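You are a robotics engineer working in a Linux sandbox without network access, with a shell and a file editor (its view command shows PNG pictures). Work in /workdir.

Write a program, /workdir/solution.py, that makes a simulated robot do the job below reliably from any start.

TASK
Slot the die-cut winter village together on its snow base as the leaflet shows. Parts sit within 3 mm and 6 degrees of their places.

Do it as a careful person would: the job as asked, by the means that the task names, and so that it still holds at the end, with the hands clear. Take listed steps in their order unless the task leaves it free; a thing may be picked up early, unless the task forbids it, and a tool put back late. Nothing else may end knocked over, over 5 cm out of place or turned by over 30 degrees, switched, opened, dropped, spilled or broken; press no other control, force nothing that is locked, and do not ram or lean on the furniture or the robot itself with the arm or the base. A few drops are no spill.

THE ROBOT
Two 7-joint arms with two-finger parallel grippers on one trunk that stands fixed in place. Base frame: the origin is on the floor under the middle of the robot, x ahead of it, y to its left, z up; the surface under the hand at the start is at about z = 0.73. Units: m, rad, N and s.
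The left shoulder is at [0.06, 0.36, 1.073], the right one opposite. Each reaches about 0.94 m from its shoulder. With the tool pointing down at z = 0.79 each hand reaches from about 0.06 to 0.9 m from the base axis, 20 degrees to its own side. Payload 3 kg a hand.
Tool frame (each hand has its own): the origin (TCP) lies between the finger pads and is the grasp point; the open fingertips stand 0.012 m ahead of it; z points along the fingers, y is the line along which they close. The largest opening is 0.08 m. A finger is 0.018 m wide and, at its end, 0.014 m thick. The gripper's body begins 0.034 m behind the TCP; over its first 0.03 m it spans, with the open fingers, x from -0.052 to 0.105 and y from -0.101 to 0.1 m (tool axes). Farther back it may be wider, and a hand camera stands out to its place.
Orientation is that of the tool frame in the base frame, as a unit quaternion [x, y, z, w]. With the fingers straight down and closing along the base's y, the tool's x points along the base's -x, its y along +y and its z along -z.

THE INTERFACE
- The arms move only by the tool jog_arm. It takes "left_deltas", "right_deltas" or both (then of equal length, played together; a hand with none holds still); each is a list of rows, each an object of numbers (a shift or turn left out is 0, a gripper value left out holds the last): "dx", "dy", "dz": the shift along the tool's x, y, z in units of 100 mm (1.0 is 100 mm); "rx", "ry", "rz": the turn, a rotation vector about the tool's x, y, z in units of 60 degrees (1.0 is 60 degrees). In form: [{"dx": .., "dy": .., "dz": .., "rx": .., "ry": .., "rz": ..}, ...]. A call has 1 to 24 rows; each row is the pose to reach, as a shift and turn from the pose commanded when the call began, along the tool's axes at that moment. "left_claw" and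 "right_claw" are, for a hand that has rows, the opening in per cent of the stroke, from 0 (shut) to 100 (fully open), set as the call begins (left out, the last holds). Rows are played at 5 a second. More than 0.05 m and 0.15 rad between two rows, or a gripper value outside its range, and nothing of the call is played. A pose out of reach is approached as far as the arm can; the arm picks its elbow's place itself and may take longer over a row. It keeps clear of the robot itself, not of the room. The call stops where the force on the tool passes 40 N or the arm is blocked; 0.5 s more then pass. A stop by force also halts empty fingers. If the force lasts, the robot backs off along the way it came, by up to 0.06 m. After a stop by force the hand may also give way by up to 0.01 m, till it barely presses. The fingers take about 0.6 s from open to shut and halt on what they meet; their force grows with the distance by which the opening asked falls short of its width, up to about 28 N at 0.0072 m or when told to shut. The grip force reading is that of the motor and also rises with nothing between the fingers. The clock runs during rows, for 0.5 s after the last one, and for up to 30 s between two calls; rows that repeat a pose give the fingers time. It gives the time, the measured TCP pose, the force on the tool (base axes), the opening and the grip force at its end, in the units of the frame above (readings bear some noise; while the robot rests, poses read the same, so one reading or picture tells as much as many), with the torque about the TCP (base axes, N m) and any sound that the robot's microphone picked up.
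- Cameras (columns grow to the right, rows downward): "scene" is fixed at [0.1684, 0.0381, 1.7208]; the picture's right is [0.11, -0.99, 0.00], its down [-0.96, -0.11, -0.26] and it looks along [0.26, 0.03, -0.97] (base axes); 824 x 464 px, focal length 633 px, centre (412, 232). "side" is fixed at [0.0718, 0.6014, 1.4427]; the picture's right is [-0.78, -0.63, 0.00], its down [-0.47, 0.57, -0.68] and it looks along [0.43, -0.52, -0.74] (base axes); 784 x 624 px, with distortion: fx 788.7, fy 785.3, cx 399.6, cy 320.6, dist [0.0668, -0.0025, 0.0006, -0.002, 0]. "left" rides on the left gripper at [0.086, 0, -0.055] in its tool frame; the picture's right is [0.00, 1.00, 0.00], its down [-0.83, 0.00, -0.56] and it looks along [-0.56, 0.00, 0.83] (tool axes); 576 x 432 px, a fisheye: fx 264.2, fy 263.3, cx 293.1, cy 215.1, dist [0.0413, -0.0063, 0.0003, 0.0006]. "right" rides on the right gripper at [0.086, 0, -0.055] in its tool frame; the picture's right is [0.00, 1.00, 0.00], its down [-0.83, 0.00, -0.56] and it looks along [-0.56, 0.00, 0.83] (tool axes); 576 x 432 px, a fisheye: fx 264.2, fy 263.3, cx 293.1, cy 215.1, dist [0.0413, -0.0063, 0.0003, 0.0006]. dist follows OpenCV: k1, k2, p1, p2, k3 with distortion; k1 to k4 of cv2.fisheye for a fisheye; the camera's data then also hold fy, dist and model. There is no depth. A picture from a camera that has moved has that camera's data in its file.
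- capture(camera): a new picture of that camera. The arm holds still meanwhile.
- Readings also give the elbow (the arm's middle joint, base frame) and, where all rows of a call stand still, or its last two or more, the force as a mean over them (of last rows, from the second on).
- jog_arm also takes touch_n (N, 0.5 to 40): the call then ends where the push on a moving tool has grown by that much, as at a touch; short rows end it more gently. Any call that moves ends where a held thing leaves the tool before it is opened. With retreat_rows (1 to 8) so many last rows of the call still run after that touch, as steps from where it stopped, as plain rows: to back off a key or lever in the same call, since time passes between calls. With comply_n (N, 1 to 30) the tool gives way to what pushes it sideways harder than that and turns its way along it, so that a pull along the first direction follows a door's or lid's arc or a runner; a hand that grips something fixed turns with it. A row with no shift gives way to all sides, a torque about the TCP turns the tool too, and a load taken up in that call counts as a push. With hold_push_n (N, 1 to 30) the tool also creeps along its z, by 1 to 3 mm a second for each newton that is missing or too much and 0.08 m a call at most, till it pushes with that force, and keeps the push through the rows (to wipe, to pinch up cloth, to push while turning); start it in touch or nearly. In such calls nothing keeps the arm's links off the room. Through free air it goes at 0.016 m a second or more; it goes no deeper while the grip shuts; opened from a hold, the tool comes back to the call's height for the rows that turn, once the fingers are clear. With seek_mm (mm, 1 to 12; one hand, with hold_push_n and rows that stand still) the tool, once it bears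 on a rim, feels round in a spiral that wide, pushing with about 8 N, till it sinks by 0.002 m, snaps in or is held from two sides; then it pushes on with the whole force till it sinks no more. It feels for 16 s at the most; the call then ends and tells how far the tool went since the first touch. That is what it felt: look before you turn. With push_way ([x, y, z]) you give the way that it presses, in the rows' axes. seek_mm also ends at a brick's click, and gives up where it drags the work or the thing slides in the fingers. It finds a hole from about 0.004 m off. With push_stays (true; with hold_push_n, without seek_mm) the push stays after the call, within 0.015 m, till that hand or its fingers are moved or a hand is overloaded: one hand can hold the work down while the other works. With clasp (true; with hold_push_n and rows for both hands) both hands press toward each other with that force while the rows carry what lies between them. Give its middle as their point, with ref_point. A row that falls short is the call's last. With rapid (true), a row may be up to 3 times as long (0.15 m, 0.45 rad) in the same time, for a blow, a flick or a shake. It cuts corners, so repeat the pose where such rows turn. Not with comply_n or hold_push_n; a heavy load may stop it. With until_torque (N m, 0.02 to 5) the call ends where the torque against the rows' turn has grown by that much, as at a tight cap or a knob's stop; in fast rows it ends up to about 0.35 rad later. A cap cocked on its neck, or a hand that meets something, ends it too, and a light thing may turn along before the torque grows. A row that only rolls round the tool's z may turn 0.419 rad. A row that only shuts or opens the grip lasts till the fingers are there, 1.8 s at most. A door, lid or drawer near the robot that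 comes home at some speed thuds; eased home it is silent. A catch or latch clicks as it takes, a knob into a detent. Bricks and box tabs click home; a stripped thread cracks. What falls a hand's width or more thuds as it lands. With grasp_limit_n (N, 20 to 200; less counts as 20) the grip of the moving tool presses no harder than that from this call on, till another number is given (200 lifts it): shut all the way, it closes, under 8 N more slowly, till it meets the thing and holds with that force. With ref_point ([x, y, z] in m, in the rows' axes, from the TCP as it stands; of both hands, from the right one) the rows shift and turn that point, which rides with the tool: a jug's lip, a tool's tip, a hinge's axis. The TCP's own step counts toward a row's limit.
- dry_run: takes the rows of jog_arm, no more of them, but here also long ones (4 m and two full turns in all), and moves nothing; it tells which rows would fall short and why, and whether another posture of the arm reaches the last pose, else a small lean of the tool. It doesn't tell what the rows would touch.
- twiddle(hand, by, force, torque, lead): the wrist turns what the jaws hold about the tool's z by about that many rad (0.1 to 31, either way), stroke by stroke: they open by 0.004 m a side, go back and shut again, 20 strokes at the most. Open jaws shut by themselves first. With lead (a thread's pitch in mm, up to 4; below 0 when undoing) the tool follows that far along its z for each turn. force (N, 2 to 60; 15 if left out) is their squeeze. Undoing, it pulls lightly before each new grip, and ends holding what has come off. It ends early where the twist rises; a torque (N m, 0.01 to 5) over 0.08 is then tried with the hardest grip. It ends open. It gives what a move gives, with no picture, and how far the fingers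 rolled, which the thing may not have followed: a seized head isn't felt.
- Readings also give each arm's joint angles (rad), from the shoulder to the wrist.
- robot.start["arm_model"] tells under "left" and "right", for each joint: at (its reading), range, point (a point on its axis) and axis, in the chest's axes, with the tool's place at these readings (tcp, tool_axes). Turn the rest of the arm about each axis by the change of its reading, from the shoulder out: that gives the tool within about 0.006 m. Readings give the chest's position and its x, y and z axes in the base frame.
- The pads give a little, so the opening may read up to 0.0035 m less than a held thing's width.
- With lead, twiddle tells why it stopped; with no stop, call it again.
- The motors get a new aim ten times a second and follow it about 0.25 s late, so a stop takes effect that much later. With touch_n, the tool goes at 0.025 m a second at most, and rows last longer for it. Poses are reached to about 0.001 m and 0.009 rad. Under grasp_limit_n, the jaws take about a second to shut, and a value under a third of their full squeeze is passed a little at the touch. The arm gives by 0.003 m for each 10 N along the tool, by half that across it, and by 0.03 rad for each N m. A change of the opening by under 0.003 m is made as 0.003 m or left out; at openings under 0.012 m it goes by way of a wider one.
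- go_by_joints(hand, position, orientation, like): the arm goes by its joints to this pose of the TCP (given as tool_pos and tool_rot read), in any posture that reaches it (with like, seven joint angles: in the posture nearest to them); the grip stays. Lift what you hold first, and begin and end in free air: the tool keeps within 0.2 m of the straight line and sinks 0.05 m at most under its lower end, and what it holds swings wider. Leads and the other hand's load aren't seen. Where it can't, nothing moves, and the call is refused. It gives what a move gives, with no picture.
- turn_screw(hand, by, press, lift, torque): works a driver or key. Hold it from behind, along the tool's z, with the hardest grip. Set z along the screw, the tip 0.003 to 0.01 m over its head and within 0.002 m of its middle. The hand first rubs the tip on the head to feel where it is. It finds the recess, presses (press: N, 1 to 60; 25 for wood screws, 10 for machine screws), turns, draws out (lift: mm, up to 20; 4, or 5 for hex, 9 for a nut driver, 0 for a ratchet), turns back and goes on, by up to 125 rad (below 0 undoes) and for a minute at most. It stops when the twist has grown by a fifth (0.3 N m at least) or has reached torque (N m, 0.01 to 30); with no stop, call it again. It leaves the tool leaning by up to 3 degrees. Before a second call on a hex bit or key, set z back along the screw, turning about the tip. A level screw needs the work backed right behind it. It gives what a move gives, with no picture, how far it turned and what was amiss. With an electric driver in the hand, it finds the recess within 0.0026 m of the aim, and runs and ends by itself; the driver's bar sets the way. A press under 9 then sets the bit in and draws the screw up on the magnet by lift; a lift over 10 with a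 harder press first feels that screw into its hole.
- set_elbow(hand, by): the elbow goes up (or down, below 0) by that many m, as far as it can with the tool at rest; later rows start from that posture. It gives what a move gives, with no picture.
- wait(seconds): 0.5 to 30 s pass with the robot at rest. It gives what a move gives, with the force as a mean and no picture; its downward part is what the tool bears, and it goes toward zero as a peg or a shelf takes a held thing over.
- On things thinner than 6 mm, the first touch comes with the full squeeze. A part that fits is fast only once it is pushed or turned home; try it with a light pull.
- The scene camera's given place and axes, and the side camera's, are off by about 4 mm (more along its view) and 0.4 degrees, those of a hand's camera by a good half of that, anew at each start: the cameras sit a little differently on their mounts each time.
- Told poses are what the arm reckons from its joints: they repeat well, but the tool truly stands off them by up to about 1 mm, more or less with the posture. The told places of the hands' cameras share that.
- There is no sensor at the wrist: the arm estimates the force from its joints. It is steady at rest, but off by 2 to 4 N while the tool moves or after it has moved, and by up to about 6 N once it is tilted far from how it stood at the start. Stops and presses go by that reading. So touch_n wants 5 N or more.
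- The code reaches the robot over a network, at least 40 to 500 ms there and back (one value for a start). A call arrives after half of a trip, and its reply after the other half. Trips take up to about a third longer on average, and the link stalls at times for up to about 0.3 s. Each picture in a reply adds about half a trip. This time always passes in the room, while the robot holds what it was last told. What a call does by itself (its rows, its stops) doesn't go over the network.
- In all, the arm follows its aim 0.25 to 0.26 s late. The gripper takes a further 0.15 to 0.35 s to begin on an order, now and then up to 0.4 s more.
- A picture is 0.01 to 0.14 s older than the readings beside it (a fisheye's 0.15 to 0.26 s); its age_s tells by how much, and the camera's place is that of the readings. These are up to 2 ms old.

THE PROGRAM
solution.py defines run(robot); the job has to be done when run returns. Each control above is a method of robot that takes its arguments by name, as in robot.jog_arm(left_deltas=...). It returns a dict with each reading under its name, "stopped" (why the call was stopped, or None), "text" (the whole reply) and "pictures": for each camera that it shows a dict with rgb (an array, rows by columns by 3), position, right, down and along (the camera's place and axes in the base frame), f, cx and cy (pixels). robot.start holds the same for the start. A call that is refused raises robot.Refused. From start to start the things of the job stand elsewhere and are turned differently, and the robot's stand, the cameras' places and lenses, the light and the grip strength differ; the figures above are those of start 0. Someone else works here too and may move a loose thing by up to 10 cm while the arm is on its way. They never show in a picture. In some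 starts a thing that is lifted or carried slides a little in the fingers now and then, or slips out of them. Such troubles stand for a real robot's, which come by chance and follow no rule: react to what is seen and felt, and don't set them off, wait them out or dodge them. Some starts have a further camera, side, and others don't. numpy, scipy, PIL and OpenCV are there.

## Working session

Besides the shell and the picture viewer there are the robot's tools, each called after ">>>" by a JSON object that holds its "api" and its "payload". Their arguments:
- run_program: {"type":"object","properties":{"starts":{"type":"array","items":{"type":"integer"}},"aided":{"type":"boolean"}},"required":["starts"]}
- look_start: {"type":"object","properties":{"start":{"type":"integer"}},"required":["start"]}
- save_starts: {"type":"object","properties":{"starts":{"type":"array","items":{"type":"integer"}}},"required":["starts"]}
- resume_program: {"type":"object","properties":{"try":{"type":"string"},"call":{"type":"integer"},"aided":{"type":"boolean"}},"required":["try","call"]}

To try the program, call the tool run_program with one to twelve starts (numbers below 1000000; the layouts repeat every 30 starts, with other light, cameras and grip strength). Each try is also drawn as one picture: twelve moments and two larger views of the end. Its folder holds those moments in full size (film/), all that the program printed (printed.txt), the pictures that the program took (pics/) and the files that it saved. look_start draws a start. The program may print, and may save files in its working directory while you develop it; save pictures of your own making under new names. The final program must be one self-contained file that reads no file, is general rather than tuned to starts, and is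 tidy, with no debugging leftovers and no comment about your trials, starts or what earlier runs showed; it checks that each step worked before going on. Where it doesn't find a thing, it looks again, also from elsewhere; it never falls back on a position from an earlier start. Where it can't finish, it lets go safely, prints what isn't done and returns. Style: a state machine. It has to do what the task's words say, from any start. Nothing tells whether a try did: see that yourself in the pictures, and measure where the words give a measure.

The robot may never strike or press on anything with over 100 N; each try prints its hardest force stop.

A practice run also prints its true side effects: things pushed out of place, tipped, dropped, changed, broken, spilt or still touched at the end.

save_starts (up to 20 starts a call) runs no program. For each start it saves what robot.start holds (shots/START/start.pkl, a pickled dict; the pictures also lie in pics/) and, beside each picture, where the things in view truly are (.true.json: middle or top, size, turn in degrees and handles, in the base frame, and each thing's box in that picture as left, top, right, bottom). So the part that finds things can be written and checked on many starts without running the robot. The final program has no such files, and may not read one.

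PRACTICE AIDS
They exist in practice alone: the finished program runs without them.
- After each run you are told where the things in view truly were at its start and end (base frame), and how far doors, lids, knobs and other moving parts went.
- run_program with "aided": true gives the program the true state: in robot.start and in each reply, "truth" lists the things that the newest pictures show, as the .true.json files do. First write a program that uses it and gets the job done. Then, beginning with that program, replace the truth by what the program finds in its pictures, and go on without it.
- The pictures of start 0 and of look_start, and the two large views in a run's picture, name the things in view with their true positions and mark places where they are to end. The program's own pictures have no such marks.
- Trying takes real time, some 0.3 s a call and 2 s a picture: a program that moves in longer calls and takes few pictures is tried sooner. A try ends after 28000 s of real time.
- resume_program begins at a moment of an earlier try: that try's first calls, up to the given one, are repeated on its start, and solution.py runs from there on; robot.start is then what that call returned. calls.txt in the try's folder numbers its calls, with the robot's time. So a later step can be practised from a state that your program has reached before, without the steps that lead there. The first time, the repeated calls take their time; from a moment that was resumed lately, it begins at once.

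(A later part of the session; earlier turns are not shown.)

```bash
cd /workdir && cat src/a_head.py src/b_kit.py src/c_picture.py
```

```text
"""Slots the die-cut winter village together on its snow base, in the leaflet's order."""
import itertools
import math
from collections import Counter
from contextlib import suppress
from dataclasses import dataclass, replace
from enum import Enum, auto
from functools import lru_cache, partial
from operator import itemgetter

import cv2
import numpy as np
from scipy.ndimage import gaussian_filter1d, maximum_filter
from scipy.optimize import least_squares
from scipy.spatial.transform import Rotation

MM = 0.001
UP = np.array([0.0, 0.0, 1.0])
LEVEL, ANY = (2, 3, 4), (0, 1, 2, 3, 4, 5)      # freedoms of a pose, see Pose.changed
first = itemgetter(0)


def turn(axis, degrees):
    return Rotation.from_euler(axis, degrees, degrees=True).as_matrix()


def rotation(vector):
    return Rotation.from_rotvec(vector).as_matrix()


def rotvec(matrix):
    return Rotation.from_matrix(matrix).as_rotvec()


def unit(vector):
    return np.asarray(vector) / np.linalg.norm(vector)


def angle(one, other):
    """The angle between two directions, in degrees."""
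    return math.degrees(math.acos(np.clip(unit(one) @ unit(other), -1, 1)))


def grid(*axes):
    """All points with coordinates from the three axes, as rows."""
    return np.stack(np.meshgrid(*axes, indexing='ij'), -1).reshape(-1, 3)


class Pose:
    """A rigid placement: position p and rotation matrix R."""

    def __init__(self, p=(0, 0, 0), R=np.eye(3)):
        self.p = np.array(p, float)
        self.R = np.array(R, float)

    def __matmul__(self, other):
        return Pose(self.p + self.R @ other.p, self.R @ other.R)

    def __call__(self, points):
        return np.asarray(points) @ self.R.T + self.p

    def inverse(self):
        return Pose(-self.R.T @ self.p, self.R.T)

    def shifted(self, by):
        return Pose(self.p + by, self.R)

    def raised(self, by):
        return Pose(self.p + UP * by, self.R)

    def at_height(self, z):
        return Pose([self.p[0], self.p[1], z], self.R)

    def changed(self, free, amounts, lever):
        """Turned about (0 to 2) and shifted along (3 to 5) the listed own axes, by millimetres at the lever's end."""
        change = np.zeros(6)
        change[list(free)] = amounts
        return self @ Pose(change[3:] * MM, rotation(change[:3] / lever))

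    @property
    def yaw(self):
        return math.degrees(math.atan2(self.R[1, 0], self.R[0, 0]))


def flat_pose(x, y, z, yaw):
    return Pose([x, y, z], turn('z', yaw))


HALF_TURN = flat_pose(0, 0, 0, 180)


def facing(pose, way):
    """The pose or its half turn, whichever has its y axis toward `way`: a piece is the same both ways round."""
    return pose if pose.R[:, 1] @ way >= 0 else pose @ HALF_TURN


# ---------------------------------------------------------------- the kit, in millimetres
# The base's frame has x toward the backdrop, y to the left and its origin on the middle of its top.
# A piece's frame has x across the board, y along it and its origin on the middle of its standing edge.

BASE_SIZE = (130, 280)
SQUARE = 36.2
COTTAGES = {'red': (4, 48), 'blue': (4, -48)}
BOARD, SLOT = 3.0, 3.15
TAB_DEPTH = 8.5
RACK = 19.0         # a rack's width
RACK_DROP = 2.2     # from the base's top down to a rack's top
MAT_DROP = 10.3     # from the base's top down to the mat

MAT, SNOW, NEUTRAL = (120, 140, 140), (235, 235, 240), (160, 160, 145)
RED, BLUE, GREEN, TEAL = (175, 45, 40), (45, 105, 175), (28, 85, 40), (35, 140, 125)
WHITE, GLASS, DOOR, GOLD = (210, 215, 215), (200, 175, 80), (65, 48, 30), (195, 165, 40)
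NIGHT, MOON, HAT, BRICK = (54, 44, 108), (220, 218, 165), (22, 24, 28), (130, 62, 48)


def on_base(point):
    """Whether a point in the base's frame lies over the base or its corner blocks."""
    return bool((np.abs(point[:2]) < (np.array(BASE_SIZE) / 2 + 20) * MM).all())


def box(half, bottom, top, at=0.0):
    return [(at - half, bottom), (at + half, bottom), (at + half, top), (at - half, top)]


def oval(half, height, middle):
    t = np.linspace(0, 2 * np.pi, 48, endpoint=False)
    return np.stack([half * np.cos(t), middle + height * np.sin(t)], 1)


def mirrored(right_half):
    return [*right_half, *[(-u, h) for u, h in right_half[::-1]]]


def wave(half, middle, swing, period, phase=1):
    u = np.linspace(-half, half, 101)
    return np.stack([u, middle + phase * swing * np.cos(2 * np.pi * u / period)], 1)


def garland(middle, swing, period):
    line = wave(22, middle, swing, period)
    return np.concatenate([line + (0, 1.2), line[::-1] - (0, 1.2)]), WHITE


def window(at, half, bottom, top):
    return [(box(half, bottom, top, at), WHITE), (box(half - 1, bottom + 1, top - 1, at), GLASS)]


@dataclass(eq=False)
class Kind:
    """A kind of piece: its outline, its ground colour and the shapes printed on both its faces."""
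    name: str
    outline: list
    colour: tuple
    print: list
    tabs: tuple = ()        # offset along the piece and length of each tab

    def __post_init__(self):
        self.half, self.height = np.max(self.outline, 0)
        self.middle = UP * self.height / 2 * MM
        self.sunk = 0.0 if self.tabs else TAB_DEPTH     # how far its standing edge lies under the top of its rack


def gable(name, colour):
    doors = [(box(7, 0, 21.4), WHITE), (box(5.6, 0, 19.3), DOOR)]
    windows = window(0, 5, 30.4, 41.6) + window(15.5, 4.2, 10.4, 22.8) + window(-15.5, 4.2, 10.4, 22.8)
    return Kind(name, mirrored([(24, 0), (24, 34), (0, 56)]), colour, doors + windows, ((0, 24),))


def side(name, colour):
    windows = window(9.6, 5.6, 9.6, 23.8) + window(-9.6, 5.6, 9.6, 23.8)
    return Kind(name, box(20.5, 0, 32), colour, windows, ((0, 24),))


FIR_TIERS = [(22, 0), (12, 20), (17.5, 20), (7.5, 40), (13, 40)]
BACKDROP = Kind('backdrop', [(75, 0), *oval(75, 46, 46)[:25], (-75, 0)], NIGHT,
                [(oval(10.1, 10.1, 73.7), MOON), ([*wave(75, 20.7, 6.5, 87), (75, 0), (-75, 0)], WHITE)],
                ((45, 20), (-45, 20)))
SNOWMAN = Kind('snowman', mirrored([(8, 0), (12, 5), (13, 11), (12, 17), (6.5, 22.5), (9, 28), (9, 33), (7, 37.5),
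                                    (9, 38), (9, 39.5), (6, 39.5), (6, 47.5)]), WHITE,
               [(box(9, 37.7, 48), HAT), (box(7, 21.2, 24.4), RED), (box(1, 32, 33.6, 3), HAT),
                (box(1, 32, 33.6, -3), HAT), *[(box(0.8, h - 0.8, h + 0.8), HAT) for h in (6.6, 11.6, 16.6)]],
               ((0, 13),))
SIDES = {'red': side('red side', RED), 'blue': side('blue side', BLUE)}
GABLES = {'red': gable('red gable', RED), 'blue': gable('blue gable', BLUE)}
FORKED = Kind('forked fir half', mirrored([*FIR_TIERS, (5.5, 56), (3, 56), (1.6, 53), (1.6, 29)]), GREEN,
              [garland(2.8, 0.7, 7.3), garland(22.8, 0.7, 7.6), garland(42.4, 0.7, 11.3)], ((0, 18.1),))
STARRED = Kind('starred fir half', mirrored([(1.6, 29), (1.6, 0), *FIR_TIERS, (2.7, 65.3), (5.7, 71), (0, 78)]), TEAL,
               [garland(2.5, 1, 8.5), garland(22.1, 1, 8.5), garland(42.1, 1, 8.3), (box(6, 65.3, 78), GOLD)])
ROOF = Kind('roof', box(29, 0, 41.5), WHITE, [])
BOARDS = (BACKDROP, SNOWMAN, *SIDES.values(), *GABLES.values(), FORKED, STARRED)

ROOF_SPAN, RIDGE, CHIMNEY = 29.2, 27.7, 8.0
CHIMNEY_MIDDLE = UP * (RIDGE + ROOF.height) / 2 * MM
PANEL = Kind('roof panel', box(ROOF.half, 0, math.hypot(ROOF_SPAN, RIDGE)), WHITE, [])
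PANELS = [Pose(UP * RIDGE * MM, turn('z', yaw) @ turn('y', angle(UP, (ROOF_SPAN, 0, -RIDGE)))) for yaw in (0, 180)]
ROOF_SEAT = 30.0    # height of a seated roof's eaves over the base


@dataclass(eq=False)
class Place:
    """Where a piece belongs on the base, and how the hand holds it so as to clear what stands there by then."""
    kind: Kind
    x: float
    y: float
    grip: float                 # the TCP's height on the piece
    crosswise: bool = False
    z: float = 0.0
    aside: float = 0.0          # the TCP's offset along the piece, toward the hand's camera
    lean: float = 0.0           # the hand's lean in degrees, away from the base's middle
    detour: float = 0.0         # offset in x while the piece sinks past its neighbours' ends
    opening: float = 12.0       # of the fingers, to let go

    @property
    def pose(self):
        return flat_pose(self.x * MM, self.y * MM, self.z * MM, 90 if self.crosswise else 0)

    @property
    def entry(self):
        """The height over its seat at which the piece, coming down, is first beside another one or over its slot."""
        return FORKED.height if self.kind is STARRED else 24 if self.kind is ROOF else 34 if self.detour else 12

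    @property
    def guided(self):
        """The height over its seat below which the piece finds the rest of its way when it is let go."""
        return 24 if self.kind is STARRED else 14 if self.kind is ROOF else TAB_DEPTH - 3

    def camera_side(self, arm_side):
        """Along y, the side on which the hand's camera rides: the arm's own, but outward next to the backdrop."""
        return np.sign(self.y) if self.x > 20 and self.y else arm_side

    def __str__(self):
        return f'{self.kind.name} at ({self.x:g}, {self.y:g})'


FIRS = ((26, 112), (26, -112), (-34, 108))
PLACES = [
    Place(BACKDROP, 53, 0, 86),
    Place(SNOWMAN, -38, -106, 45),
    *[Place(SIDES[colour], x, y + math.copysign(22.5, y * out), 30, crosswise=True, aside=9)
      for colour, (x, y) in COTTAGES.items() for out in (1, -1)],
    *[Place(GABLES[colour], x + 22.5, y, 59, lean=20, detour=2, opening=7)
      for colour, (x, y) in COTTAGES.items()],
    *[Place(GABLES[colour], x - 22.5, y, 58, lean=9, detour=-2) for colour, (x, y) in COTTAGES.items()],
    *[Place(ROOF, x, y, 42.5, crosswise=True, z=ROOF_SEAT) for x, y in COTTAGES.values()],
    *[Place(FORKED, x, y, 52) for x, y in FIRS],
    *[Place(STARRED, x, y, 72, crosswise=True) for x, y in FIRS],
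]


# ---------------------------------------------------------------- pictures

def opponent(rgb):
    """Brightness and two colour axes in which a colour cast or a shadow is only an offset."""
    r, g, b = np.moveaxis(np.log(np.asarray(rgb, np.float32) + 25), -1, 0)
    return np.stack([(r + g + b) / 3, r - g, b - (r + g) / 2], -1)


class Picture:
    """A camera picture with its lens model and its place in the robot's frame."""

    def __init__(self, data, mount=Pose()):
        axes = np.array([data['right'], data['down'], data['along']], float).T
        u, _, vt = np.linalg.svd(axes)
        self.told = Pose(data['position'], u @ vt)
        self.pose = self.told @ mount
        self.focal = np.array([data['f'], data.get('fy', data['f'])])
        self.centre = np.array([data['cx'], data['cy']])
        self.dist = np.array(data.get('dist', np.zeros(5)), float)
        self.fisheye = data.get('model') == 'fisheye'
        self.rgb = np.asarray(data['rgb'], np.float32)
        self.colour = opponent(self.rgb)
        self.smooth = cv2.GaussianBlur(self.colour, (0, 0), 1.2)

    def project(self, points, pose=None):
        pose = pose or self.pose
        x, y, z = np.moveaxis((np.asarray(points) - pose.p) @ pose.R, -1, 0)
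        k = self.dist
        if self.fisheye:
            r = np.hypot(x, y) + 1e-9
            t = np.minimum(np.arctan2(r, z), 1.5)
            t2 = t * t
            gain = t * (1 + t2 * (k[0] + t2 * (k[1] + t2 * (k[2] + t2 * k[3])))) / r
            a, b = x * gain, y * gain
        else:
            x, y = x / np.maximum(z, 1e-3), y / np.maximum(z, 1e-3)
            r2 = np.minimum(x * x + y * y, 1.5)
            gain = 1 + r2 * (k[0] + r2 * (k[1] + r2 * k[4]))
            a = x * gain + 2 * k[2] * x * y + k[3] * (r2 + 2 * x * x)
            b = y * gain + 2 * k[3] * x * y + k[2] * (r2 + 2 * y * y)
        return np.stack([a, b], -1) * self.focal + self.centre

    def shows(self, uv):
        """Whether pixels lie inside the frame and the lens's image circle."""
        rows, columns = self.rgb.shape[:2]
        inside = (uv[..., 0] > 2) & (uv[..., 0] < columns - 3) & (uv[..., 1] > 2) & (uv[..., 1] < rows - 3)
        if self.fisheye:
            inside &= np.linalg.norm((uv - self.centre) / self.focal, axis=-1) < 1.08
        return inside

    @staticmethod
    def sample(image, uv):
        """Bilinear values of an image at any array of pixels."""
        flat = np.asarray(uv, np.float32).reshape(-1, 2)
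        count = len(flat)
        padded = np.zeros((-(-count // 512) * 512, 2), np.float32)
        padded[:count] = flat
        values = cv2.remap(image, padded.reshape(-1, 512, 2), None, cv2.INTER_LINEAR, borderMode=cv2.BORDER_REPLICATE)
        return values.reshape(len(padded), -1)[:count].reshape(uv.shape[:-1] + image.shape[2:])

    def plan_view(self, origin, xs, ys, blur=0.0):
        """The colours on a level grid about a pose, as an array [x, y, channel], and where they are seen."""
        uv = self.project(origin(grid(xs, ys, [0.0]))).reshape(len(xs), len(ys), 2)
        image = cv2.GaussianBlur(self.colour, (0, 0), blur) if blur else self.colour
        return self.sample(image, uv), self.shows(uv)
```

```bash
cd /workdir && cat src/d_base.py src/e_pieces.py src/f_roofs.py
```

```text
# ---------------------------------------------------------------- finding the base

def search_base(picture, height):
    """The best match of the base's print anywhere in front of the robot: (score, pose)."""
    step = 2 * MM
    drawing = np.full((75, 150, 3), MAT, np.float32)
    drawing[5:70, 5:145] = SNOW
    for (x, y), colour in zip(COTTAGES.values(), (RED, BLUE)):
        i, j = round(37.5 + x / 2), round(75 + y / 2)
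        drawing[i - 9:i + 9, j - 9:j + 9] = colour
    template = cv2.GaussianBlur(opponent(drawing), (0, 0), 1)
    xs, ys = np.arange(-0.36, 0.36, step), np.arange(-0.5, 0.5, step)
    best = (-1.0, None)
    for yaw in range(-20, 21, 4):
        origin = flat_pose(0.55, 0, height, yaw)
        view, seen = picture.plan_view(origin, xs, ys)
        if seen.sum() < template.size / 3:
            continue
        view[~seen] = view[seen].mean(0)
        view += np.random.default_rng(0).normal(0, 0.01, view.shape).astype(np.float32)
        _, score, _, (j, i) = cv2.minMaxLoc(cv2.matchTemplate(view, template, cv2.TM_CCOEFF_NORMED))
        if score > best[0]:
            best = (score, origin @ Pose([xs[i] + 37 * step, ys[j] + 74.5 * step, 0]))
    return best


def base_edges(filled=()):
    """The edges of the base, its squares and its open slots, as `match_edges` takes them."""
    boxes = [(p.x + at, p.y, tab + 0.4, SLOT, 1, 2) if p.crosswise else (p.x, p.y + at, SLOT, tab + 0.4, 1, 2)
             for p in PLACES if p not in filled for at, tab in p.kind.tabs]
    boxes += [(x, y, SQUARE, SQUARE, 1, 2) for x, y in COTTAGES.values()]
    boxes += [(0, 0, *BASE_SIZE, -1, 24)]
    edges = []
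    for x, y, depth, width, sign, corner in boxes:
        for normal, reach, length in (((1, 0), depth, width), ((-1, 0), depth, width),
                                      ((0, 1), width, depth), ((0, -1), width, depth)):
            normal = np.array([*normal, 0.0])
            edges += edge([x, y, 0] + normal * reach / 2, np.cross(UP, normal) * length / 2, normal * sign, corner)
    return np.array(edges)


def edge(middle, half, white, corner, pitch=2.2):
    """Samples of a straight edge short of its corners: each a point, the edge's way and the way to its white side."""
    length = np.linalg.norm(half)
    reach = max(length - corner, 0)
    return [np.array([middle + half / length * along, half / length, unit(white)]) * MM
            for along in np.linspace(-reach, reach, int(2 * reach / pitch) + 1)]


@dataclass
class EdgeMatch:
    """Samples of edges with the pixels at which a picture shows them."""
    edges: np.ndarray
    pixels: np.ndarray
    normals: np.ndarray

    def errors(self, picture, pose, camera=None):
        return ((picture.project(pose(self.edges[:, 0]), camera) - self.pixels) * self.normals).sum(1)


def match_edges(picture, pose, edges, reach):
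    """Finds the strongest rise in whiteness within `reach` pixels of each sample of an edge."""
    points, ways, whites = edges.transpose(1, 0, 2)
    uv = picture.project(pose(points))
    along = picture.project(pose(points + ways)) - uv
    across = np.stack([along[:, 1], -along[:, 0]], 1) / (np.linalg.norm(along, axis=1, keepdims=True) + 1e-9)
    per_mm = ((picture.project(pose(points + whites)) - uv) * across).sum(1)
    across *= np.sign(per_mm)[:, None]
    steps = np.arange(-reach - 2, reach + 2.01, 0.25)
    white = picture.rgb.min(2)
    profile = picture.sample(white, uv[:, None] + across[:, None] * steps[:, None])
    rise = gaussian_filter1d(profile, 2.5, axis=1, order=1) * 4
    k = rise[:, 8:-8].argmax(1) + 8
    before, peak, after = (rise[np.arange(len(k)), k + d] for d in (-1, 0, 1))
    offset = steps[k] + 0.125 * (before - after) / np.minimum(before - 2 * peak + after, -1e-6)
    good = ((peak > 0.06 * profile.max(1) + 1) & (peak >= before) & (peak >= after)
            & (np.abs(per_mm) > 0.4) & picture.shows(uv))
    return EdgeMatch(edges[good], (uv + across * offset[:, None])[good], across[good])


def fit_edges(views, pose, free, reaches, bleed=None):
    """Fits a thing to pairs of a picture and the edges in its view: (pose, the edges found in each picture).

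    `bleed` is how many pixels an edge appears off toward its white side; it is fitted too where it isn't given.
    """
    for reach in reaches:
        matches = [match_edges(picture, pose, edges, reach) for picture, edges in views]

        def errors(x):
            moved = pose.changed(free, x[1:], 100)
            offset = x[0] if bleed is None else bleed
            return [match.errors(picture, moved) + offset for (picture, _), match in zip(views, matches)]

        fit = least_squares(lambda x: np.concatenate([*errors(x), x[:1], x[1:] * 0.02]), np.zeros(len(free) + 1),
                            loss='cauchy', f_scale=reach / 6)
        inliers = [np.abs(error) < 0.7 for error in errors(fit.x)]
        pose = pose.changed(free, fit.x[1:], 100)
    return pose, [EdgeMatch(m.edges[keep], m.pixels[keep], m.normals[keep]) for m, keep in zip(matches, inliers)]


def calibrate(views, base, top):
    """The camera's offset from its told place, the base and the edges' bleed, from views at several turns of the hand.

    Turning the hand shows all but the camera's height, which follows from the base's felt height `top`.
    """
    def unpack(x):
        return Pose(x[3:6] * MM, rotation(x[:3] * MM)), base @ Pose(x[9:12] * MM, rotation(x[6:9] * MM))

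    def errors(x):
        mount, pose = unpack(x)
        misfit = [match.errors(picture, pose, picture.told @ mount) + x[12] for picture, match in views]
        return np.concatenate(misfit + [x[:6] * 0.02, [(pose.p[2] - top) / MM * 3] * 10])

    start = least_squares(errors, np.zeros(13))
    fit = least_squares(errors, start.x, loss='cauchy', f_scale=0.4)
    return (*unpack(fit.x), fit.x[12])


# ---------------------------------------------------------------- finding the pieces

@lru_cache(maxsize=None)
def template(kind, step):
    """A piece's face on a grid [along, up]: the two axes, the colours and each colour channel's weight.

    A band round the outline counts with its hue only, since the brightness of what lies behind is unknown.
    A white piece has no such band, and the little colour that it has counts for more.
    """
    fine, band = 4, 3
    reach = math.ceil((kind.half + band) / step) * step
    us, hs = np.arange(-reach, reach + step / 2, step), np.arange(1, kind.height + band, step)
    size = (int(2 * reach * fine) + 1, int((kind.height + band) * fine) + 1)

    def fill(image, polygon, colour):
        corners = (np.array(polygon, float) + (reach, 0))[:, ::-1] * fine * 16
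        return cv2.fillPoly(image, [np.round(corners).astype(np.int32)], colour, shift=4)

    inside = fill(np.zeros(size, np.uint8), kind.outline, 1)
    drawing = np.full((*size, 3), kind.colour, np.float32)
    for polygon, colour in kind.print:
        fill(drawing, polygon, colour)
    drawing[inside == 0] = NEUTRAL
    colours = opponent(cv2.GaussianBlur(drawing, (0, 0), fine * max(0.6, 0.55 * step)))
    core = cv2.distanceTransform(inside, cv2.DIST_L2, 3) > fine * 0.8
    near = cv2.distanceTransform(1 - inside, cv2.DIST_L2, 3) < fine * band
    channels = [0.12 * core, 2 * core, 0.3 * core] if kind.colour == WHITE else [core, near, near]
    weights = np.stack(channels, -1).astype(np.float32)
    at = np.ix_(np.round((us + reach) * fine).astype(int), np.round(hs * fine).astype(int))
    return us, hs, colours[at], weights[at]


def standardised(colours, weights):
    """Weighted colours less their mean, scaled to length one: the dot product of two is their correlation."""
    axes = tuple(range(colours.ndim - 1))
    mean = (colours * weights).sum(axes) / (weights.sum(axes) + 1e-9)
    values = (colours - mean) * np.sqrt(weights)
    return values / (np.linalg.norm(values) + 1e-9)


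def search_racks(picture, base, kinds):
    """Pieces that stand upright and parallel to the base's long side: a list of (score, kind, pose)."""
    step = 2
    rack = base.raised(-RACK_DROP * MM)
    eye = rack.inverse()(picture.pose.p)
    xs = np.arange(-0.26, 0.18, 1.5 * MM)
    xs = xs[np.abs(xs - eye[0]) > 0.22 * eye[2]]
    ys = eye[1] + np.arange(-0.26, 0.26, step * MM)
    levels = [picture.plan_view(rack.raised(h * MM), xs, ys, blur=0.8) for h in range(1, 96, step)]
    volume = np.stack([view for view, _ in levels], 2)
    seen = np.stack([shown for _, shown in levels], 2)
    found = []
    for kind in kinds:
        _, _, colours, weights = template(kind, step)
        skip = round(kind.sunk / step)
        colours, weights = colours[:, skip:], weights[:, skip:]
        width, rows = weights.shape[:2]
        count = len(ys) - width + 1
        part = volume[:, :, :rows]

        def correlate(values, kernel):
            products = values.reshape(len(xs) * len(ys), -1) @ kernel.reshape(width, -1).T
            products = products.reshape(len(xs), len(ys), width)
            return sum(products[:, k:k + count, k] for k in range(width))

        spread = correlate(part * part, weights)
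        for channel in range(3):
            spread -= correlate(part[..., channel], weights[..., channel]) ** 2 / weights[..., channel].sum()
        score = correlate(part, standardised(colours, weights) * np.sqrt(weights))
        score /= np.sqrt(np.maximum(spread, 0) + 0.004 * weights.sum())
        shown = seen[:, :, :rows].all(2)
        score *= shown[:, :count] & shown[:, width - 1:]
        for i, j in np.argwhere((score > 0.45) & (score == maximum_filter(score, (15, 15)))):
            across = xs[i] + np.sign(xs[i] - eye[0]) * BOARD / 2 * MM
            found.append((float(score[i, j]), kind, rack @ Pose([across, ys[j + width // 2], -kind.sunk * MM])))
    return found


def bounds(kind, pose):
    """A box round a piece: its pose and two corners."""
    depth = ROOF_SPAN + 2 if kind is ROOF else BOARD / 2 + 0.5
    top = RIDGE if kind is ROOF else kind.height
    return pose, (-depth, -kind.half - 1, 0), (depth, kind.half + 1, top + 1)


def hidden(points, eye, boxes):
    """Which points cannot be seen from `eye` because one of the boxes stands in the way."""
    blocked = np.zeros(len(points), bool)
    for pose, low, high in boxes:
        start = pose.inverse()(eye) / MM
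        ray = pose.inverse()(points) / MM - start + 1e-9
        a, b = (low - start) / ray, (high - start) / ray
        enter, leave = np.minimum(a, b).max(1), np.maximum(a, b).min(1)
        blocked |= (enter < leave) & (enter < 1) & (leave > 0)
    return blocked


def fit_piece(views, kind, pose, free, above=0.0):
    """Aligns a piece's print with pairs of a picture and the boxes in its view: (score, pose, share of it seen)."""
    def moved(pose, x):
        return (pose @ Pose(pivot)).changed(free, x, max(kind.half, kind.height)) @ Pose(-pivot)

    pivot = kind.middle if free == ANY else np.zeros(3)
    score, shares = 0.0, [0.0]
    for step in (2, 1):
        us, hs, colours, weights = template(kind, step)
        colours, weights = colours.reshape(-1, 3), weights.reshape(-1, 3)
        faces, goals, shares = [], [], [0.0]
        for picture, boxes in views:
            toward = unit(pose.inverse()(picture.pose.p) - kind.middle)[0]
            points = grid([np.sign(toward) * BOARD / 2], us, hs) * MM
            wanted = (weights[:, 1] > 0) & (points[:, 2] > above * MM)
            use = wanted & picture.shows(picture.project(pose(points))) & ~hidden(pose(points), picture.pose.p, boxes)
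            if use.sum() > 0.15 * wanted.sum() and abs(toward) > 0.17:
                shares.append(use.sum() / wanted.sum())
                worth = shares[-1] * abs(toward)
                faces.append((picture, picture.smooth if step > 1 else picture.colour, points[use], weights[use], worth))
                goals.append(standardised(colours[use], weights[use]).ravel() * worth)
        if not faces:
            return 0.0, pose, 0.0
        goal = unit(np.concatenate(goals))

        def look(pose):
            return unit(np.concatenate([standardised(picture.sample(image, picture.project(pose(points))), weights)
                                        * worth for picture, image, points, weights, worth in faces]).ravel() + 1e-12)

        for _ in range(12):
            now = look(pose)
            slopes = np.stack([(look(moved(pose, d)) - look(moved(pose, -d))) / (0.6 * step)
                               for d in np.eye(len(free)) * 0.3 * step], 1)
            normal = slopes.T @ slopes + 1e-5 * np.eye(len(free))
            x = np.linalg.solve(normal, slopes.T @ (goal / max(now @ goal, 0.5) - now))
            pose = moved(pose, x / max(1, np.abs(x).max() / step))
            if np.abs(x).max() < 0.02:
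                break
        score = float(look(pose) @ goal)
    return score, pose, max(shares)

def roof_scores(picture, pose):
    """How a roof at `pose` compares with a picture: the match of its outline and of its chimney, and its tint."""
    def corners(half_x, half_y, *heights):
        return [(x, y, z) for x in (-half_x, half_x) for y in (-half_y, half_y) for z in heights]

    panels = [[(x, y, z) for x, z in ((span, 1), (0, RIDGE)) for y in (-ROOF.half, ROOF.half)]
              for span in (-ROOF_SPAN, ROOF_SPAN)]
    chimney = corners(BOARD / 2 - 0.2, CHIMNEY - 0.2, RIDGE, ROOF.height)
    shapes = [picture.project(pose(np.array(shape) * MM)) for shape in (*panels, chimney)]
    low = np.maximum(np.floor(np.concatenate(shapes).min(0)) - 6, 0).astype(int)
    high = np.minimum(np.ceil(np.concatenate(shapes).max(0)) + 6, picture.rgb.shape[1::-1]).astype(int)
    if (high - low).min() < 16 or not picture.shows(shapes[2]).all():
        return 0.0, 0.0, 1.0

    def cover(*outlines, fine=4):
        mask = np.zeros(((high - low) * fine)[::-1], np.uint8)
        for outline in outlines:
            pixels = np.round(((outline - low + 0.5) * fine - 0.5) * 16).astype(np.int32)
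            cv2.fillConvexPoly(mask, cv2.convexHull(pixels), 255, shift=4)
        return cv2.resize(mask, tuple(map(int, high - low)), interpolation=cv2.INTER_AREA) / np.float32(255)

    def blurred(image, width):
        return cv2.GaussianBlur(image, (0, 0), width)

    roof, brick = cover(*shapes), cover(shapes[2])
    drawing = MAT + roof[..., None] * np.subtract(WHITE, MAT) + brick[..., None] * np.subtract(BRICK, WHITE)
    drawn = blurred(opponent(blurred(drawing, 0.9)), 1.2)
    seen = picture.smooth[low[1]:high[1], low[0]:high[0]]
    shown = picture.shows(np.stack(np.meshgrid(np.arange(low[0], high[0]), np.arange(low[1], high[1])), -1))
    around, inside = np.minimum(blurred(roof, 2.5) * 8, 1), blurred(roof, 1) ** 4
    beside = np.minimum(blurred(brick, 4) * 30, 1) * inside
    supports = (np.stack([around, 6 * inside, 3 * inside], -1), beside[..., None] * (0.1, 6, 2))
    outline, hue = (float((standardised(drawn, weights) * standardised(seen, weights)).sum())
                    for weights in (support * shown[..., None] for support in supports))
    tint = math.sqrt((inside * ((seen - drawn)[..., 1:] ** 2).sum(2)).sum() / (inside.sum() + 1e-9))
    return outline, hue, tint


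def roof_edges(picture, pose, panels):
    """The chimney's outline as a picture shows it and, if wanted, the rim of the roof's panels."""
    middle = CHIMNEY_MIDDLE / MM
    halves = np.diag([BOARD / 2, CHIMNEY, (ROOF.height - RIDGE) / 2])
    eye = pose.inverse()(picture.pose.p) / MM - middle
    edges = []
    for k, one, other in itertools.product(range(3), (-1, 1), (-1, 1)):
        a, b = halves[k - 1] * one, halves[k - 2] * other
        if ((eye - a) @ a > 0) != ((eye - b) @ b > 0):
            edges += edge(middle + a + b, halves[k], unit(a) + unit(b), 1, pitch=0.8)
    for x in (-ROOF_SPAN, ROOF_SPAN) if panels else ():
        eave, slope, ridge = np.array([x, 0, 1]), np.array([-x, 0, RIDGE - 1]), np.array([0, ROOF.half, 0])
        edges += edge(eave, ridge, slope, 2)
        edges += edge(eave + slope / 2 + ridge, slope / 2, -ridge, 2) + edge(eave + slope / 2 - ridge, slope / 2, ridge, 2)
    return np.array(edges)


def fit_roof(pictures, pose, seated=False):
    """Aligns a roof with pictures: (score, pose). On the white base only its chimney stands out."""
    for reaches in ((6, 4), (3, 2)):
        views = [(picture, roof_edges(picture, pose, not seated)) for picture in pictures]
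        pose, _ = fit_edges(views, pose, LEVEL if seated else ANY, reaches)
    outline, hue, tint = roof_scores(pictures[-1], pose)
    return (hue if seated else (outline + hue) / 2) - tint, pose


def search_roofs(picture, base, near=None):
    """Roofs that stand on the mat or tilt over its edge, found by their chimneys: a list of (score, kind, pose)."""
    step = 1.5 * MM
    level = base.raised(CHIMNEY_MIDDLE[2] - MAT_DROP * MM)
    xs, ys = np.arange(-0.42, 0.11, step), np.arange(-0.55, 0.55, step)
    view, seen = picture.plan_view(level, xs, ys)
    view = cv2.GaussianBlur(view, (0, 0), 1.5) - cv2.GaussianBlur(view, (0, 0), 6)
    reddish = np.minimum(view[..., 1] * 1.5, -view[..., 0]) * seen
    peaks = np.argwhere((reddish > 0.06) & (reddish == maximum_filter(reddish, 15)))
    spots = [level([xs[i], ys[j], 0]) for i, j in sorted(peaks, key=lambda peak: -reddish[tuple(peak)])]
    spots = [spot for spot in spots if not on_base(base.inverse()(spot))
             and (near is None or np.linalg.norm((spot - near)[:2]) < 0.04)]
    tilts = [(np.eye(3), 0), (turn('y', -14), 7), (turn('x', -14), 7), (turn('x', 14), 7)]
    found = []
    for spot in spots[:20]:
        ray = (spot - picture.pose.p) / (picture.pose.p[2] - spot[2])
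        guesses = []
        for tilt, sunk in tilts:
            poses = [Pose(spot + ray * sunk * MM, base.R @ tilt @ turn('z', yaw)) @ Pose(-CHIMNEY_MIDDLE)
                     for yaw in range(0, 180, 15)]
            guesses.append(max(((sum(roof_scores(picture, pose)[:2]), pose) for pose in poses), key=first))
            if guesses[0][0] < 0.7:
                break
        fits = [fit_roof([picture], pose) for score, pose in sorted(guesses, key=first)[-2:] if score > 0.9]
        fits = [(score, ROOF, pose) for score, pose in fits if -0.035 < pose.p[2] - base.p[2] < 0.003]
        found += sorted(fits, key=first)[-1:]
    return found
```

```bash
cd /workdir && cat src/g_fallen.py src/h_arm.py
```

```text
# ---------------------------------------------------------------- finding a piece that has fallen

ATTITUDES = [turn('z', heading) @ turn('y', tilt - 90) @ turn('x', spin)
             for tilt, count in ((0, 1), (30, 6), (55, 12), (75, 18), (90, 18))
             for heading in np.arange(count) * 360 / count for spin in range(0, 360, 15)]


@lru_cache(maxsize=None)
def cloud(kind, step=2):
    """Points all over a piece, with its tabs, in millimetres."""
    if kind is ROOF:
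        chimney = grid([0], np.linspace(-CHIMNEY, CHIMNEY, 7), np.linspace(RIDGE, kind.height, 7))
        return np.concatenate([chimney, *[panel(cloud(PANEL, step) * MM) / MM for panel in PANELS]])
    points = []
    for shape in (kind.outline, *[box(length / 2, -TAB_DEPTH, 0, at) for at, length in kind.tabs]):
        shape = np.array(shape, np.float32)
        points += [(0, *point) for a, b in zip(shape, np.roll(shape, 1, 0))
                   for point in np.linspace(a, b, int(np.linalg.norm(b - a) / step) + 2)]
        points += [point for point in grid([0], np.arange(-76, 77, step), np.arange(-8, 93, step))
                   if cv2.pointPolygonTest(shape, tuple(map(float, point[1:])), False) > 0]
    return np.array(points)


def scan_attitudes(picture, boxes, kind, ground, reach):
    """Tries a piece in every attitude all round a level pose: the best scores on a grid, and a pose for each."""
    step = 4 if kind is BACKDROP else 2
    us, hs, colours, weights = template(kind, step)
    used = weights[..., 1] > 0
    points, weights = grid([0], us, hs)[used.ravel()] * MM, weights[used]
    values = np.hstack([standardised(colours[used], weights) * np.sqrt(weights), weights])
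    rim, cells = round(1.3 * max(kind.half, kind.height / 2 + 5) / step), round(reach / step)
    axis = np.arange(-rim - cells, rim + cells + 1) * step * MM
    view, seen = picture.plan_view(ground, axis, axis, blur=0.4 * step)
    seen &= ~hidden(ground(grid(axis, axis, [0])), picture.pose.p, boxes).reshape(seen.shape)
    view[~seen] = np.median(view, (0, 1))
    squares, channels = view * view, cv2.split(view)
    eye = ground.inverse()(picture.pose.p)
    poses, scores = [], []
    for attitude in ATTITUDES:
        if attitude[:, 0] @ unit(eye) < 0.25:
            continue
        lift = -((cloud(kind, 6) * MM - kind.middle) @ attitude[2]).min()
        pose = Pose(eye * lift / eye[2] - attitude @ kind.middle, attitude)
        rays = pose(points) - eye
        at = np.round((eye - rays * eye[2] / rays[:, 2:])[:, :2] / (step * MM)).astype(int).clip(-rim, rim) + rim
        kernel = np.zeros((2 * rim + 1, 2 * rim + 1, 6), np.float32)
        np.add.at(kernel, tuple(at.T), values)
        spread = cv2.matchTemplate(squares, kernel[..., 3:], cv2.TM_CCORR)
        for k, channel in enumerate(channels):
            spread -= cv2.matchTemplate(channel, kernel[..., 3 + k], cv2.TM_CCORR) ** 2 / weights[:, k].sum()
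        scores.append(cv2.matchTemplate(view, kernel[..., :3], cv2.TM_CCORR)
                      / np.sqrt(np.maximum(spread, 0) + 0.004 * weights.sum()))
        poses.append(pose)
    return np.array(scores), lambda k, i, j: ground @ poses[k].shifted([axis[rim + i], axis[rim + j], 0])


def match_fallen(picture, boxes, kind, ground, middle, reach):
    """The best attitudes for a board that a picture shows within `reach` millimetres of a point: (score, pose) each."""
    eye = picture.pose.p
    spot = Pose(eye + (middle - eye) * (eye[2] - ground.p[2]) / (eye[2] - middle[2]), ground.R)
    scores, pose_at = scan_attitudes(picture, boxes, kind, spot, reach)
    found = []
    for k in np.argsort(-scores.max((1, 2)))[:5]:
        pose = pose_at(k, *np.unravel_index(scores[k].argmax(), scores[k].shape))
        score, pose, share = fit_piece([(picture, boxes)], kind, pose, ANY)
        if share > 0.4 and -0.035 < pose(cloud(kind, 6) * MM)[:, 2].min() - ground.p[2] < 0.07:
            found.append((score, pose))
    return sorted(found, key=first, reverse=True)


def search_fallen(picture, boxes, kind, ground):
    """Where a board may lie, lean or stand near a level pose: a list of (score, pose)."""
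    scores, pose_at = scan_attitudes(picture, boxes, kind, ground, 130)
    best = scores.max(0)
    peaks = np.argwhere((best > 0.35) & (best == maximum_filter(best, 15)))
    middles = [pose_at(scores[:, i, j].argmax(), i, j)(kind.middle)
               for i, j in sorted(peaks, key=lambda peak: -best[tuple(peak)])[:4]]
    return [match for middle in middles for match in match_fallen(picture, boxes, kind, ground, middle, 10)]


def fit_fallen(views, kind, ground, guess):
    """Fits a fallen board to several views at once, since one view leaves its distance and its tilt in doubt."""
    starts, across, eyes = [guess], [], []
    for picture, boxes in views:
        matches = [pose for score, pose in match_fallen(picture, boxes, kind, ground, guess(kind.middle), 20) if score > 0.7]
        starts += matches
        if matches:
            ray = unit(matches[0](kind.middle) - picture.pose.p)
            across.append(np.eye(3) - np.outer(ray, ray))
            eyes.append(across[-1] @ picture.pose.p)
    if len(eyes) > 1:
        middle = np.linalg.solve(sum(across), sum(eyes))
        starts += [Pose(middle - pose.R @ kind.middle, pose.R) for pose in starts]
    return refine(views, kind, starts)


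def brickness(colour):
    """How much a colour, as `opponent` gives it, looks like a chimney's."""
    return np.exp(-(((colour - (4.6, 0.38, -0.35)) / (0.7, 0.17, 0.22)) ** 2).sum(-1))


def rim_probes(pose, half, low, high, count, steps):
    """Rows of points that cross the three free rims of a plate, each `steps` millimetres outside its rim."""
    spread = np.linspace(-0.7, 0.7, count)
    marks = [((0, half * t, high), UP) for t in spread]
    marks += [((0, half * end, (high + low + (high - low) * t) / 2), (0, end, 0)) for end in (1, -1) for t in spread]
    return [pose((point + np.outer(steps, outward)) * MM) - CHIMNEY_MIDDLE for point, outward in marks]


def rate_roofs(pictures, turns, chimneys, margin):
    """Scores many poses of a roof at once: its panels must end at their rims, and its chimney must be of brick."""
    panels = [rim_probes(panel, PANEL.half, 0, PANEL.height, 4, np.array([1, -1, -3]) * margin) for panel in PANELS]
    chimney = rim_probes(Pose(), CHIMNEY, RIDGE, ROOF.height, 2, (margin, -min(margin, 3), -6))
    points = chimneys[:, None] + np.einsum('nij,pkj->knpi', turns, np.concatenate([*panels, chimney]))
    rims, bricks, views = 0, 0, 0
    for picture in pictures:
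        colours = picture.sample(picture.smooth if margin > 2 else picture.colour, picture.project(points))
        outside, inside, further = colours[:, :, :-len(chimney)]
        step, noise = (np.tanh(np.linalg.norm(inside - other, axis=-1) / 0.08) for other in (outside, further))
        white = np.exp(-(inside[..., 1:] ** 2).sum(-1) / 0.09)
        rims += (white * (1.2 + step - noise) - 1).mean(1)
        x, _, z = np.einsum('nji,nj->in', turns, picture.pose.p - chimneys)
        unhidden = np.abs(x) * RIDGE / ROOF_SPAN + z > 0
        bricks += brickness(colours[:, :, -len(chimney):]).mean(2).T @ (-1, 0.5, 0.5) * unhidden
        views += unhidden
    return (2 + rims / len(pictures) + bricks / np.maximum(views, 2)) / 4


def settle_roof(pictures, turns, chimneys):
    """Breeds the best of many poses of a roof, scattering them less and less: (score, pose)."""
    random = np.random.default_rng(0)
    for margin in (5, 5, 4, 4, 3, 3, 2, 2, 1.5, 1.5, 1.5):
        parents = np.resize(np.argsort(-rate_roofs(pictures, turns, chimneys, margin))[:12], 300)
        scatter = random.normal(0, margin, (300, 6)) * np.linspace(0, 1, 300)[:, None]
        turns = turns[parents] @ rotation(scatter[:, :3] / 35)
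        chimneys = chimneys[parents] + scatter[:, 3:] * 0.6 * MM
    score = rate_roofs(pictures, turns[:1], chimneys[:1], 1.5)[0]
    return float(score), Pose(chimneys[0], turns[0]) @ Pose(-CHIMNEY_MIDDLE)


def search_fallen_roof(pictures, ground, reach, known):
    """Roofs in any attitude near a level pose, apart from some known points: a list of (score, pose)."""
    axis = np.arange(-reach, reach + 1, 3)
    points = ground(grid(axis, axis, np.arange(-6, 100, 3)) * MM)
    votes = []
    for picture in pictures:
        uv = picture.project(points)
        votes.append(picture.sample(cv2.GaussianBlur(brickness(picture.colour), (0, 0), 1.5), uv) * picture.shows(uv))
    score = np.sort(votes, 0)[:-1].sum(0).reshape(len(axis), len(axis), -1)
    peaks = np.flatnonzero((score > 0.08) & (score == maximum_filter(score, 7)))
    spots = [spot for spot in points[peaks[np.argsort(-score.flat[peaks])]]
             if np.linalg.norm(known - spot, axis=1).min() > 7 * MM]
    turns = Rotation.random(2500, random_state=0).as_matrix()
    return [settle_roof([picture for picture in pictures if picture.shows(picture.project(spot))], turns,
                        np.tile(spot, (len(turns), 1))) for spot in spots[:12]]


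def refine(views, kind, guesses):
    """The best fit of a piece, free to move any way, that starts from one of some poses: (score, pose)."""
    if kind is ROOF:
        return settle_roof([picture for picture, _ in views], np.array([pose.R for pose in guesses]),
                           np.array([pose(CHIMNEY_MIDDLE) for pose in guesses]))
    return max((fit_piece(views, kind, pose, ANY)[:2] for pose in guesses), key=first)


def at_rest(kind, pose):
    """The pose with its x axis leaving the upper face, and quite level if the board all but lies flat."""
    if pose.R[2, 0] < 0:
        pose = pose @ HALF_TURN
    if angle(pose.R[:, 0], UP) < 3:
        turned = rotation(np.cross(pose.R[:, 0], UP)) @ pose.R
        pose = Pose(pose(kind.middle) - turned @ kind.middle, turned)
    return pose

# ---------------------------------------------------------------- the arms

DOWN = turn('y', 180)
FINGERTIP = 12 * MM
STROKE, LOOSE = 80.0, 7.0      # openings: the widest, and one that only just frees a board
EYE = np.array([0.086, 0.0, -0.055])
WRIST, WRIST_OFFSET, FOLDED = 0.207, 0.088, 0.222     # wrist over the TCP, off its axis, and nearest to the shoulder
TOUCH = 8.0
TRAVEL = 0.21                  # over the base, for moves by the joints


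class Trouble(Exception):
    """A move was refused or ran into something that it should not have met."""


def eye_pose(eye, way):
    """The tool's pose, fingers down, that has the camera at `eye` and on the side `way` of the fingers."""
    turned = turn('z', math.degrees(math.atan2(-way[1], -way[0]))) @ DOWN
    return Pose(eye - turned @ EYE, turned)


class Arm:
    """One arm with its gripper and hand camera. It keeps its own estimate of the base, as its camera sees it."""

    def __init__(self, robot, name):
        self.robot, self.name = robot, name
        self.side = 1 if name == 'left' else -1
        model, chest = robot.start['arm_model'][name], np.array(robot.start['chest position'])
        self.model_angles, self.limits = np.array(model['at']), np.array(model['range'])
        self.pivots, self.axes = np.array(model['point']) + chest, np.array(model['axis'])
        self.model_tool = Pose(np.array(model['tcp']) + chest, np.array(model['tool_axes']).T)
        self.mount, self.bleed = Pose(), None
        self.base = None
        self.read(robot.start)
        self.aim = self.pose

    def read(self, reply):
        self.pose = Pose(reply[f'{self.name}_tool_pos'], Rotation.from_quat(reply[f'{self.name}_tool_rot']).as_matrix())
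        self.width = reply[f'{self.name}_width'] / MM
        self.stopped = reply['stopped']
        self.fell_short = 'out of reach' in reply['text']

    def distance(self, point):
        """The level distance of a point from the shoulder."""
        return float(np.linalg.norm((point - self.pivots[0])[:2]))

    def reachable(self, pose):
        """The pose, moved away from the shoulder where the elbow could not fold far enough for it."""
        x, y, z = pose([0, 0, -WRIST]) - self.pivots[0]
        least = WRIST_OFFSET + math.sqrt(max(FOLDED ** 2 - z ** 2, 0))
        return pose.shifted(np.array([x, y, 0]) * max(least / math.hypot(x, y) - 1, 0))

    def posture(self, goal):
        """Joint angles for a pose of the tool, and by how much they miss it (1 is 0.1 m or 19 degrees).

        The arm stays in an upright plane, which keeps the elbow off the walls.
        """
        def errors(angles):
            chain = Pose()
            for pivot, spin in zip(self.pivots, rotation(self.axes * (angles - self.model_angles)[:, None])):
                chain = chain @ Pose(pivot - spin @ pivot, spin)
            tool = chain @ self.model_tool
            return np.concatenate([(tool.p - goal.p) * 10, rotvec(tool.R.T @ goal.R) * 3, angles[2:3]])

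        heading = math.atan2(*(goal.p - self.pivots[0])[1::-1])
        roll = math.remainder(math.radians(Pose(R=goal.R @ DOWN).yaw) - heading, math.tau)
        low, high = self.limits.T
        seed = np.clip([-self.side * heading, 0, 0, 2.2, 0, 0.9, self.side * roll], low + 0.1, high - 0.1)
        fit = least_squares(errors, seed, bounds=(low + 0.03, high - 0.03), max_nfev=40)
        return fit.x, np.abs(fit.fun[:6]).max()

    def reaches(self, pose):
        return np.linalg.norm(self.reachable(pose).p - pose.p) < MM and self.posture(pose)[1] < 0.02

    def swing(self, goal):
        """Goes to a pose high in free air by the joints, which also puts the elbow back in its place."""
        goal = self.reachable(goal)
        angles, miss = self.posture(goal)
        if miss > 0.2:
            raise Trouble(f'the {self.name} arm would have to stick its elbow out')
        try:
            self.read(self.robot.go_by_joints(hand=self.name, position=goal.p.tolist(),
                                              orientation=Rotation.from_matrix(goal.R).as_quat().tolist(),
                                              like=angles.tolist()))
        except self.robot.Refused:
            self.move(goal)
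            return
        self.aim = self.pose if self.stopped else goal
        if self.stopped:
            raise Trouble(self.stopped)

    def play(self, poses, opening=None, **options):
        """Plays poses as rows; returns whether all of them were played."""
        if opening is not None:
            options[f'{self.name}_claw'] = 100 * min(opening / STROKE, 1)
        for row in range(0, len(poses), 24):
            batch = poses[row:row + 24]
            steps = [self.aim.inverse() @ pose for pose in batch]
            rows = [dict(zip(('dx', 'dy', 'dz', 'rx', 'ry', 'rz'),
                             map(float, [*step.p * 10, *rotvec(step.R) * 3 / math.pi]))) for step in steps]
            try:
                self.read(self.robot.jog_arm(**{f'{self.name}_deltas': rows}, **options))
            except self.robot.Refused as refusal:
                raise Trouble(str(refusal)) from refusal
            if self.stopped or self.fell_short:
                self.aim = self.pose
                return False
            self.aim = batch[-1]
        return True

    def path(self, goals, pace):
        poses, start = [], self.aim
        for goal in goals:
            spin = rotvec(start.R.T @ goal.R)
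            count = math.ceil(max(np.linalg.norm(goal.p - start.p) / pace, np.linalg.norm(spin) / 0.13, 1))
            poses += [Pose(start.p + (goal.p - start.p) * k / count, start.R @ rotation(spin * k / count))
                      for k in range(1, count + 1)]
            start = goal
        return poses

    def move(self, *goals, pace=0.03, opening=None):
        """Goes in straight lines through free air."""
        poses = [self.reachable(pose) for pose in self.path(goals, pace)]
        self.play(poses + poses[-1:], opening)
        if self.stopped or np.linalg.norm(self.pose.p - poses[-1].p) > 6 * MM:
            raise Trouble(self.stopped or f'the {self.name} hand fell short of its goal')

    def feel(self, *goals, pace=2 * MM):
        """Creeps along straight lines; returns whether the tool met something on the way."""
        self.play(self.path(goals, pace), touch_n=TOUCH)
        return bool(self.stopped)

    def wiggle(self, middle):
        """Circles in a small spiral round a pose."""
        turns = zip(np.linspace(0.6, 1.8, 16) * MM, np.arange(16) * math.pi / 4)
        self.play([middle.shifted([r * math.cos(t), r * math.sin(t), 0]) for r, t in turns] + [middle])

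    def grip(self, opening):
        self.play([self.aim] * 5, opening)

    def rise_to(self, z):
        if self.aim.p[2] < z:
            self.move(self.aim.at_height(z))

    def go_over(self, goal, loaded=False):
        """Rises clear of everything and swings to just over a pose."""
        height = self.base.p[2] + TRAVEL + 0.02 * loaded
        self.rise_to(height)
        self.swing(goal.at_height(max(height, goal.p[2])))

    def park(self):
        if self.base is not None:
            _, y, z = self.base.p
            goal = eye_pose(np.array([0.57, y + self.side * 0.54, z + 0.42]), (0, self.side))
            if np.linalg.norm(self.aim.p - goal.p) > 0.02:
                self.go_over(goal)

    def withdraw(self, opening):
        """Opens, backs away from the other hand and parks."""
        self.grip(opening)
        back = self.aim @ Pose([0, 0, -0.05])
        self.move(back, pace=0.012)
        self.move(back.shifted([0, self.side * 0.12, 0]))
        self.park()

    def take(self, pose, grip):
        """Comes down over the piece at a pose and shuts the fingers on it; returns the grip as it came out."""
        goal = pose @ grip.hold
        over = goal @ Pose([0, 0, -0.025])
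        above = self.reachable(over)
        self.move(above.at_height(max(self.aim.p[2], above.p[2])), above.raised(0.008), above,
                  opening=grip.opening + 2 * np.linalg.norm(above.p - over.p) / MM)
        if self.feel(goal, pace=2.5 * MM) and np.linalg.norm(self.pose.p - goal.p) > 3.2 * MM:
            raise Trouble('the fingers met something on their way to the piece')
        self.play([self.aim.at_height(max(self.aim.p[2], self.pose.p[2]))] * 5, opening=0)
        span = self.width + 1 if grip.rough else grip.span
        if not self.holds(span):
            raise Trouble('the piece is not between the fingers')
        return replace(grip, span=span, hold=grip.hold @ Pose(goal.inverse()(self.pose.p) * (1, 0, 1)))

    def holds(self, span):
        return max(span - 5, 1.0) < self.width < span + 1.5

    def look(self):
        return Picture(self.robot.capture(camera=self.name)['pictures'][self.name], self.mount)

    def boxes(self):
        """Boxes round the two fingers and the gripper's body."""
        inner, outer = self.width / 2 - 2, self.width / 2 + 27
        return [(self.pose, (-12, inner, -40), (12, outer, 14)), (self.pose, (-12, -outer, -40), (12, -inner, 14)),
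                (self.pose, (-60, -105, -120), (34, 105, -31))]
```

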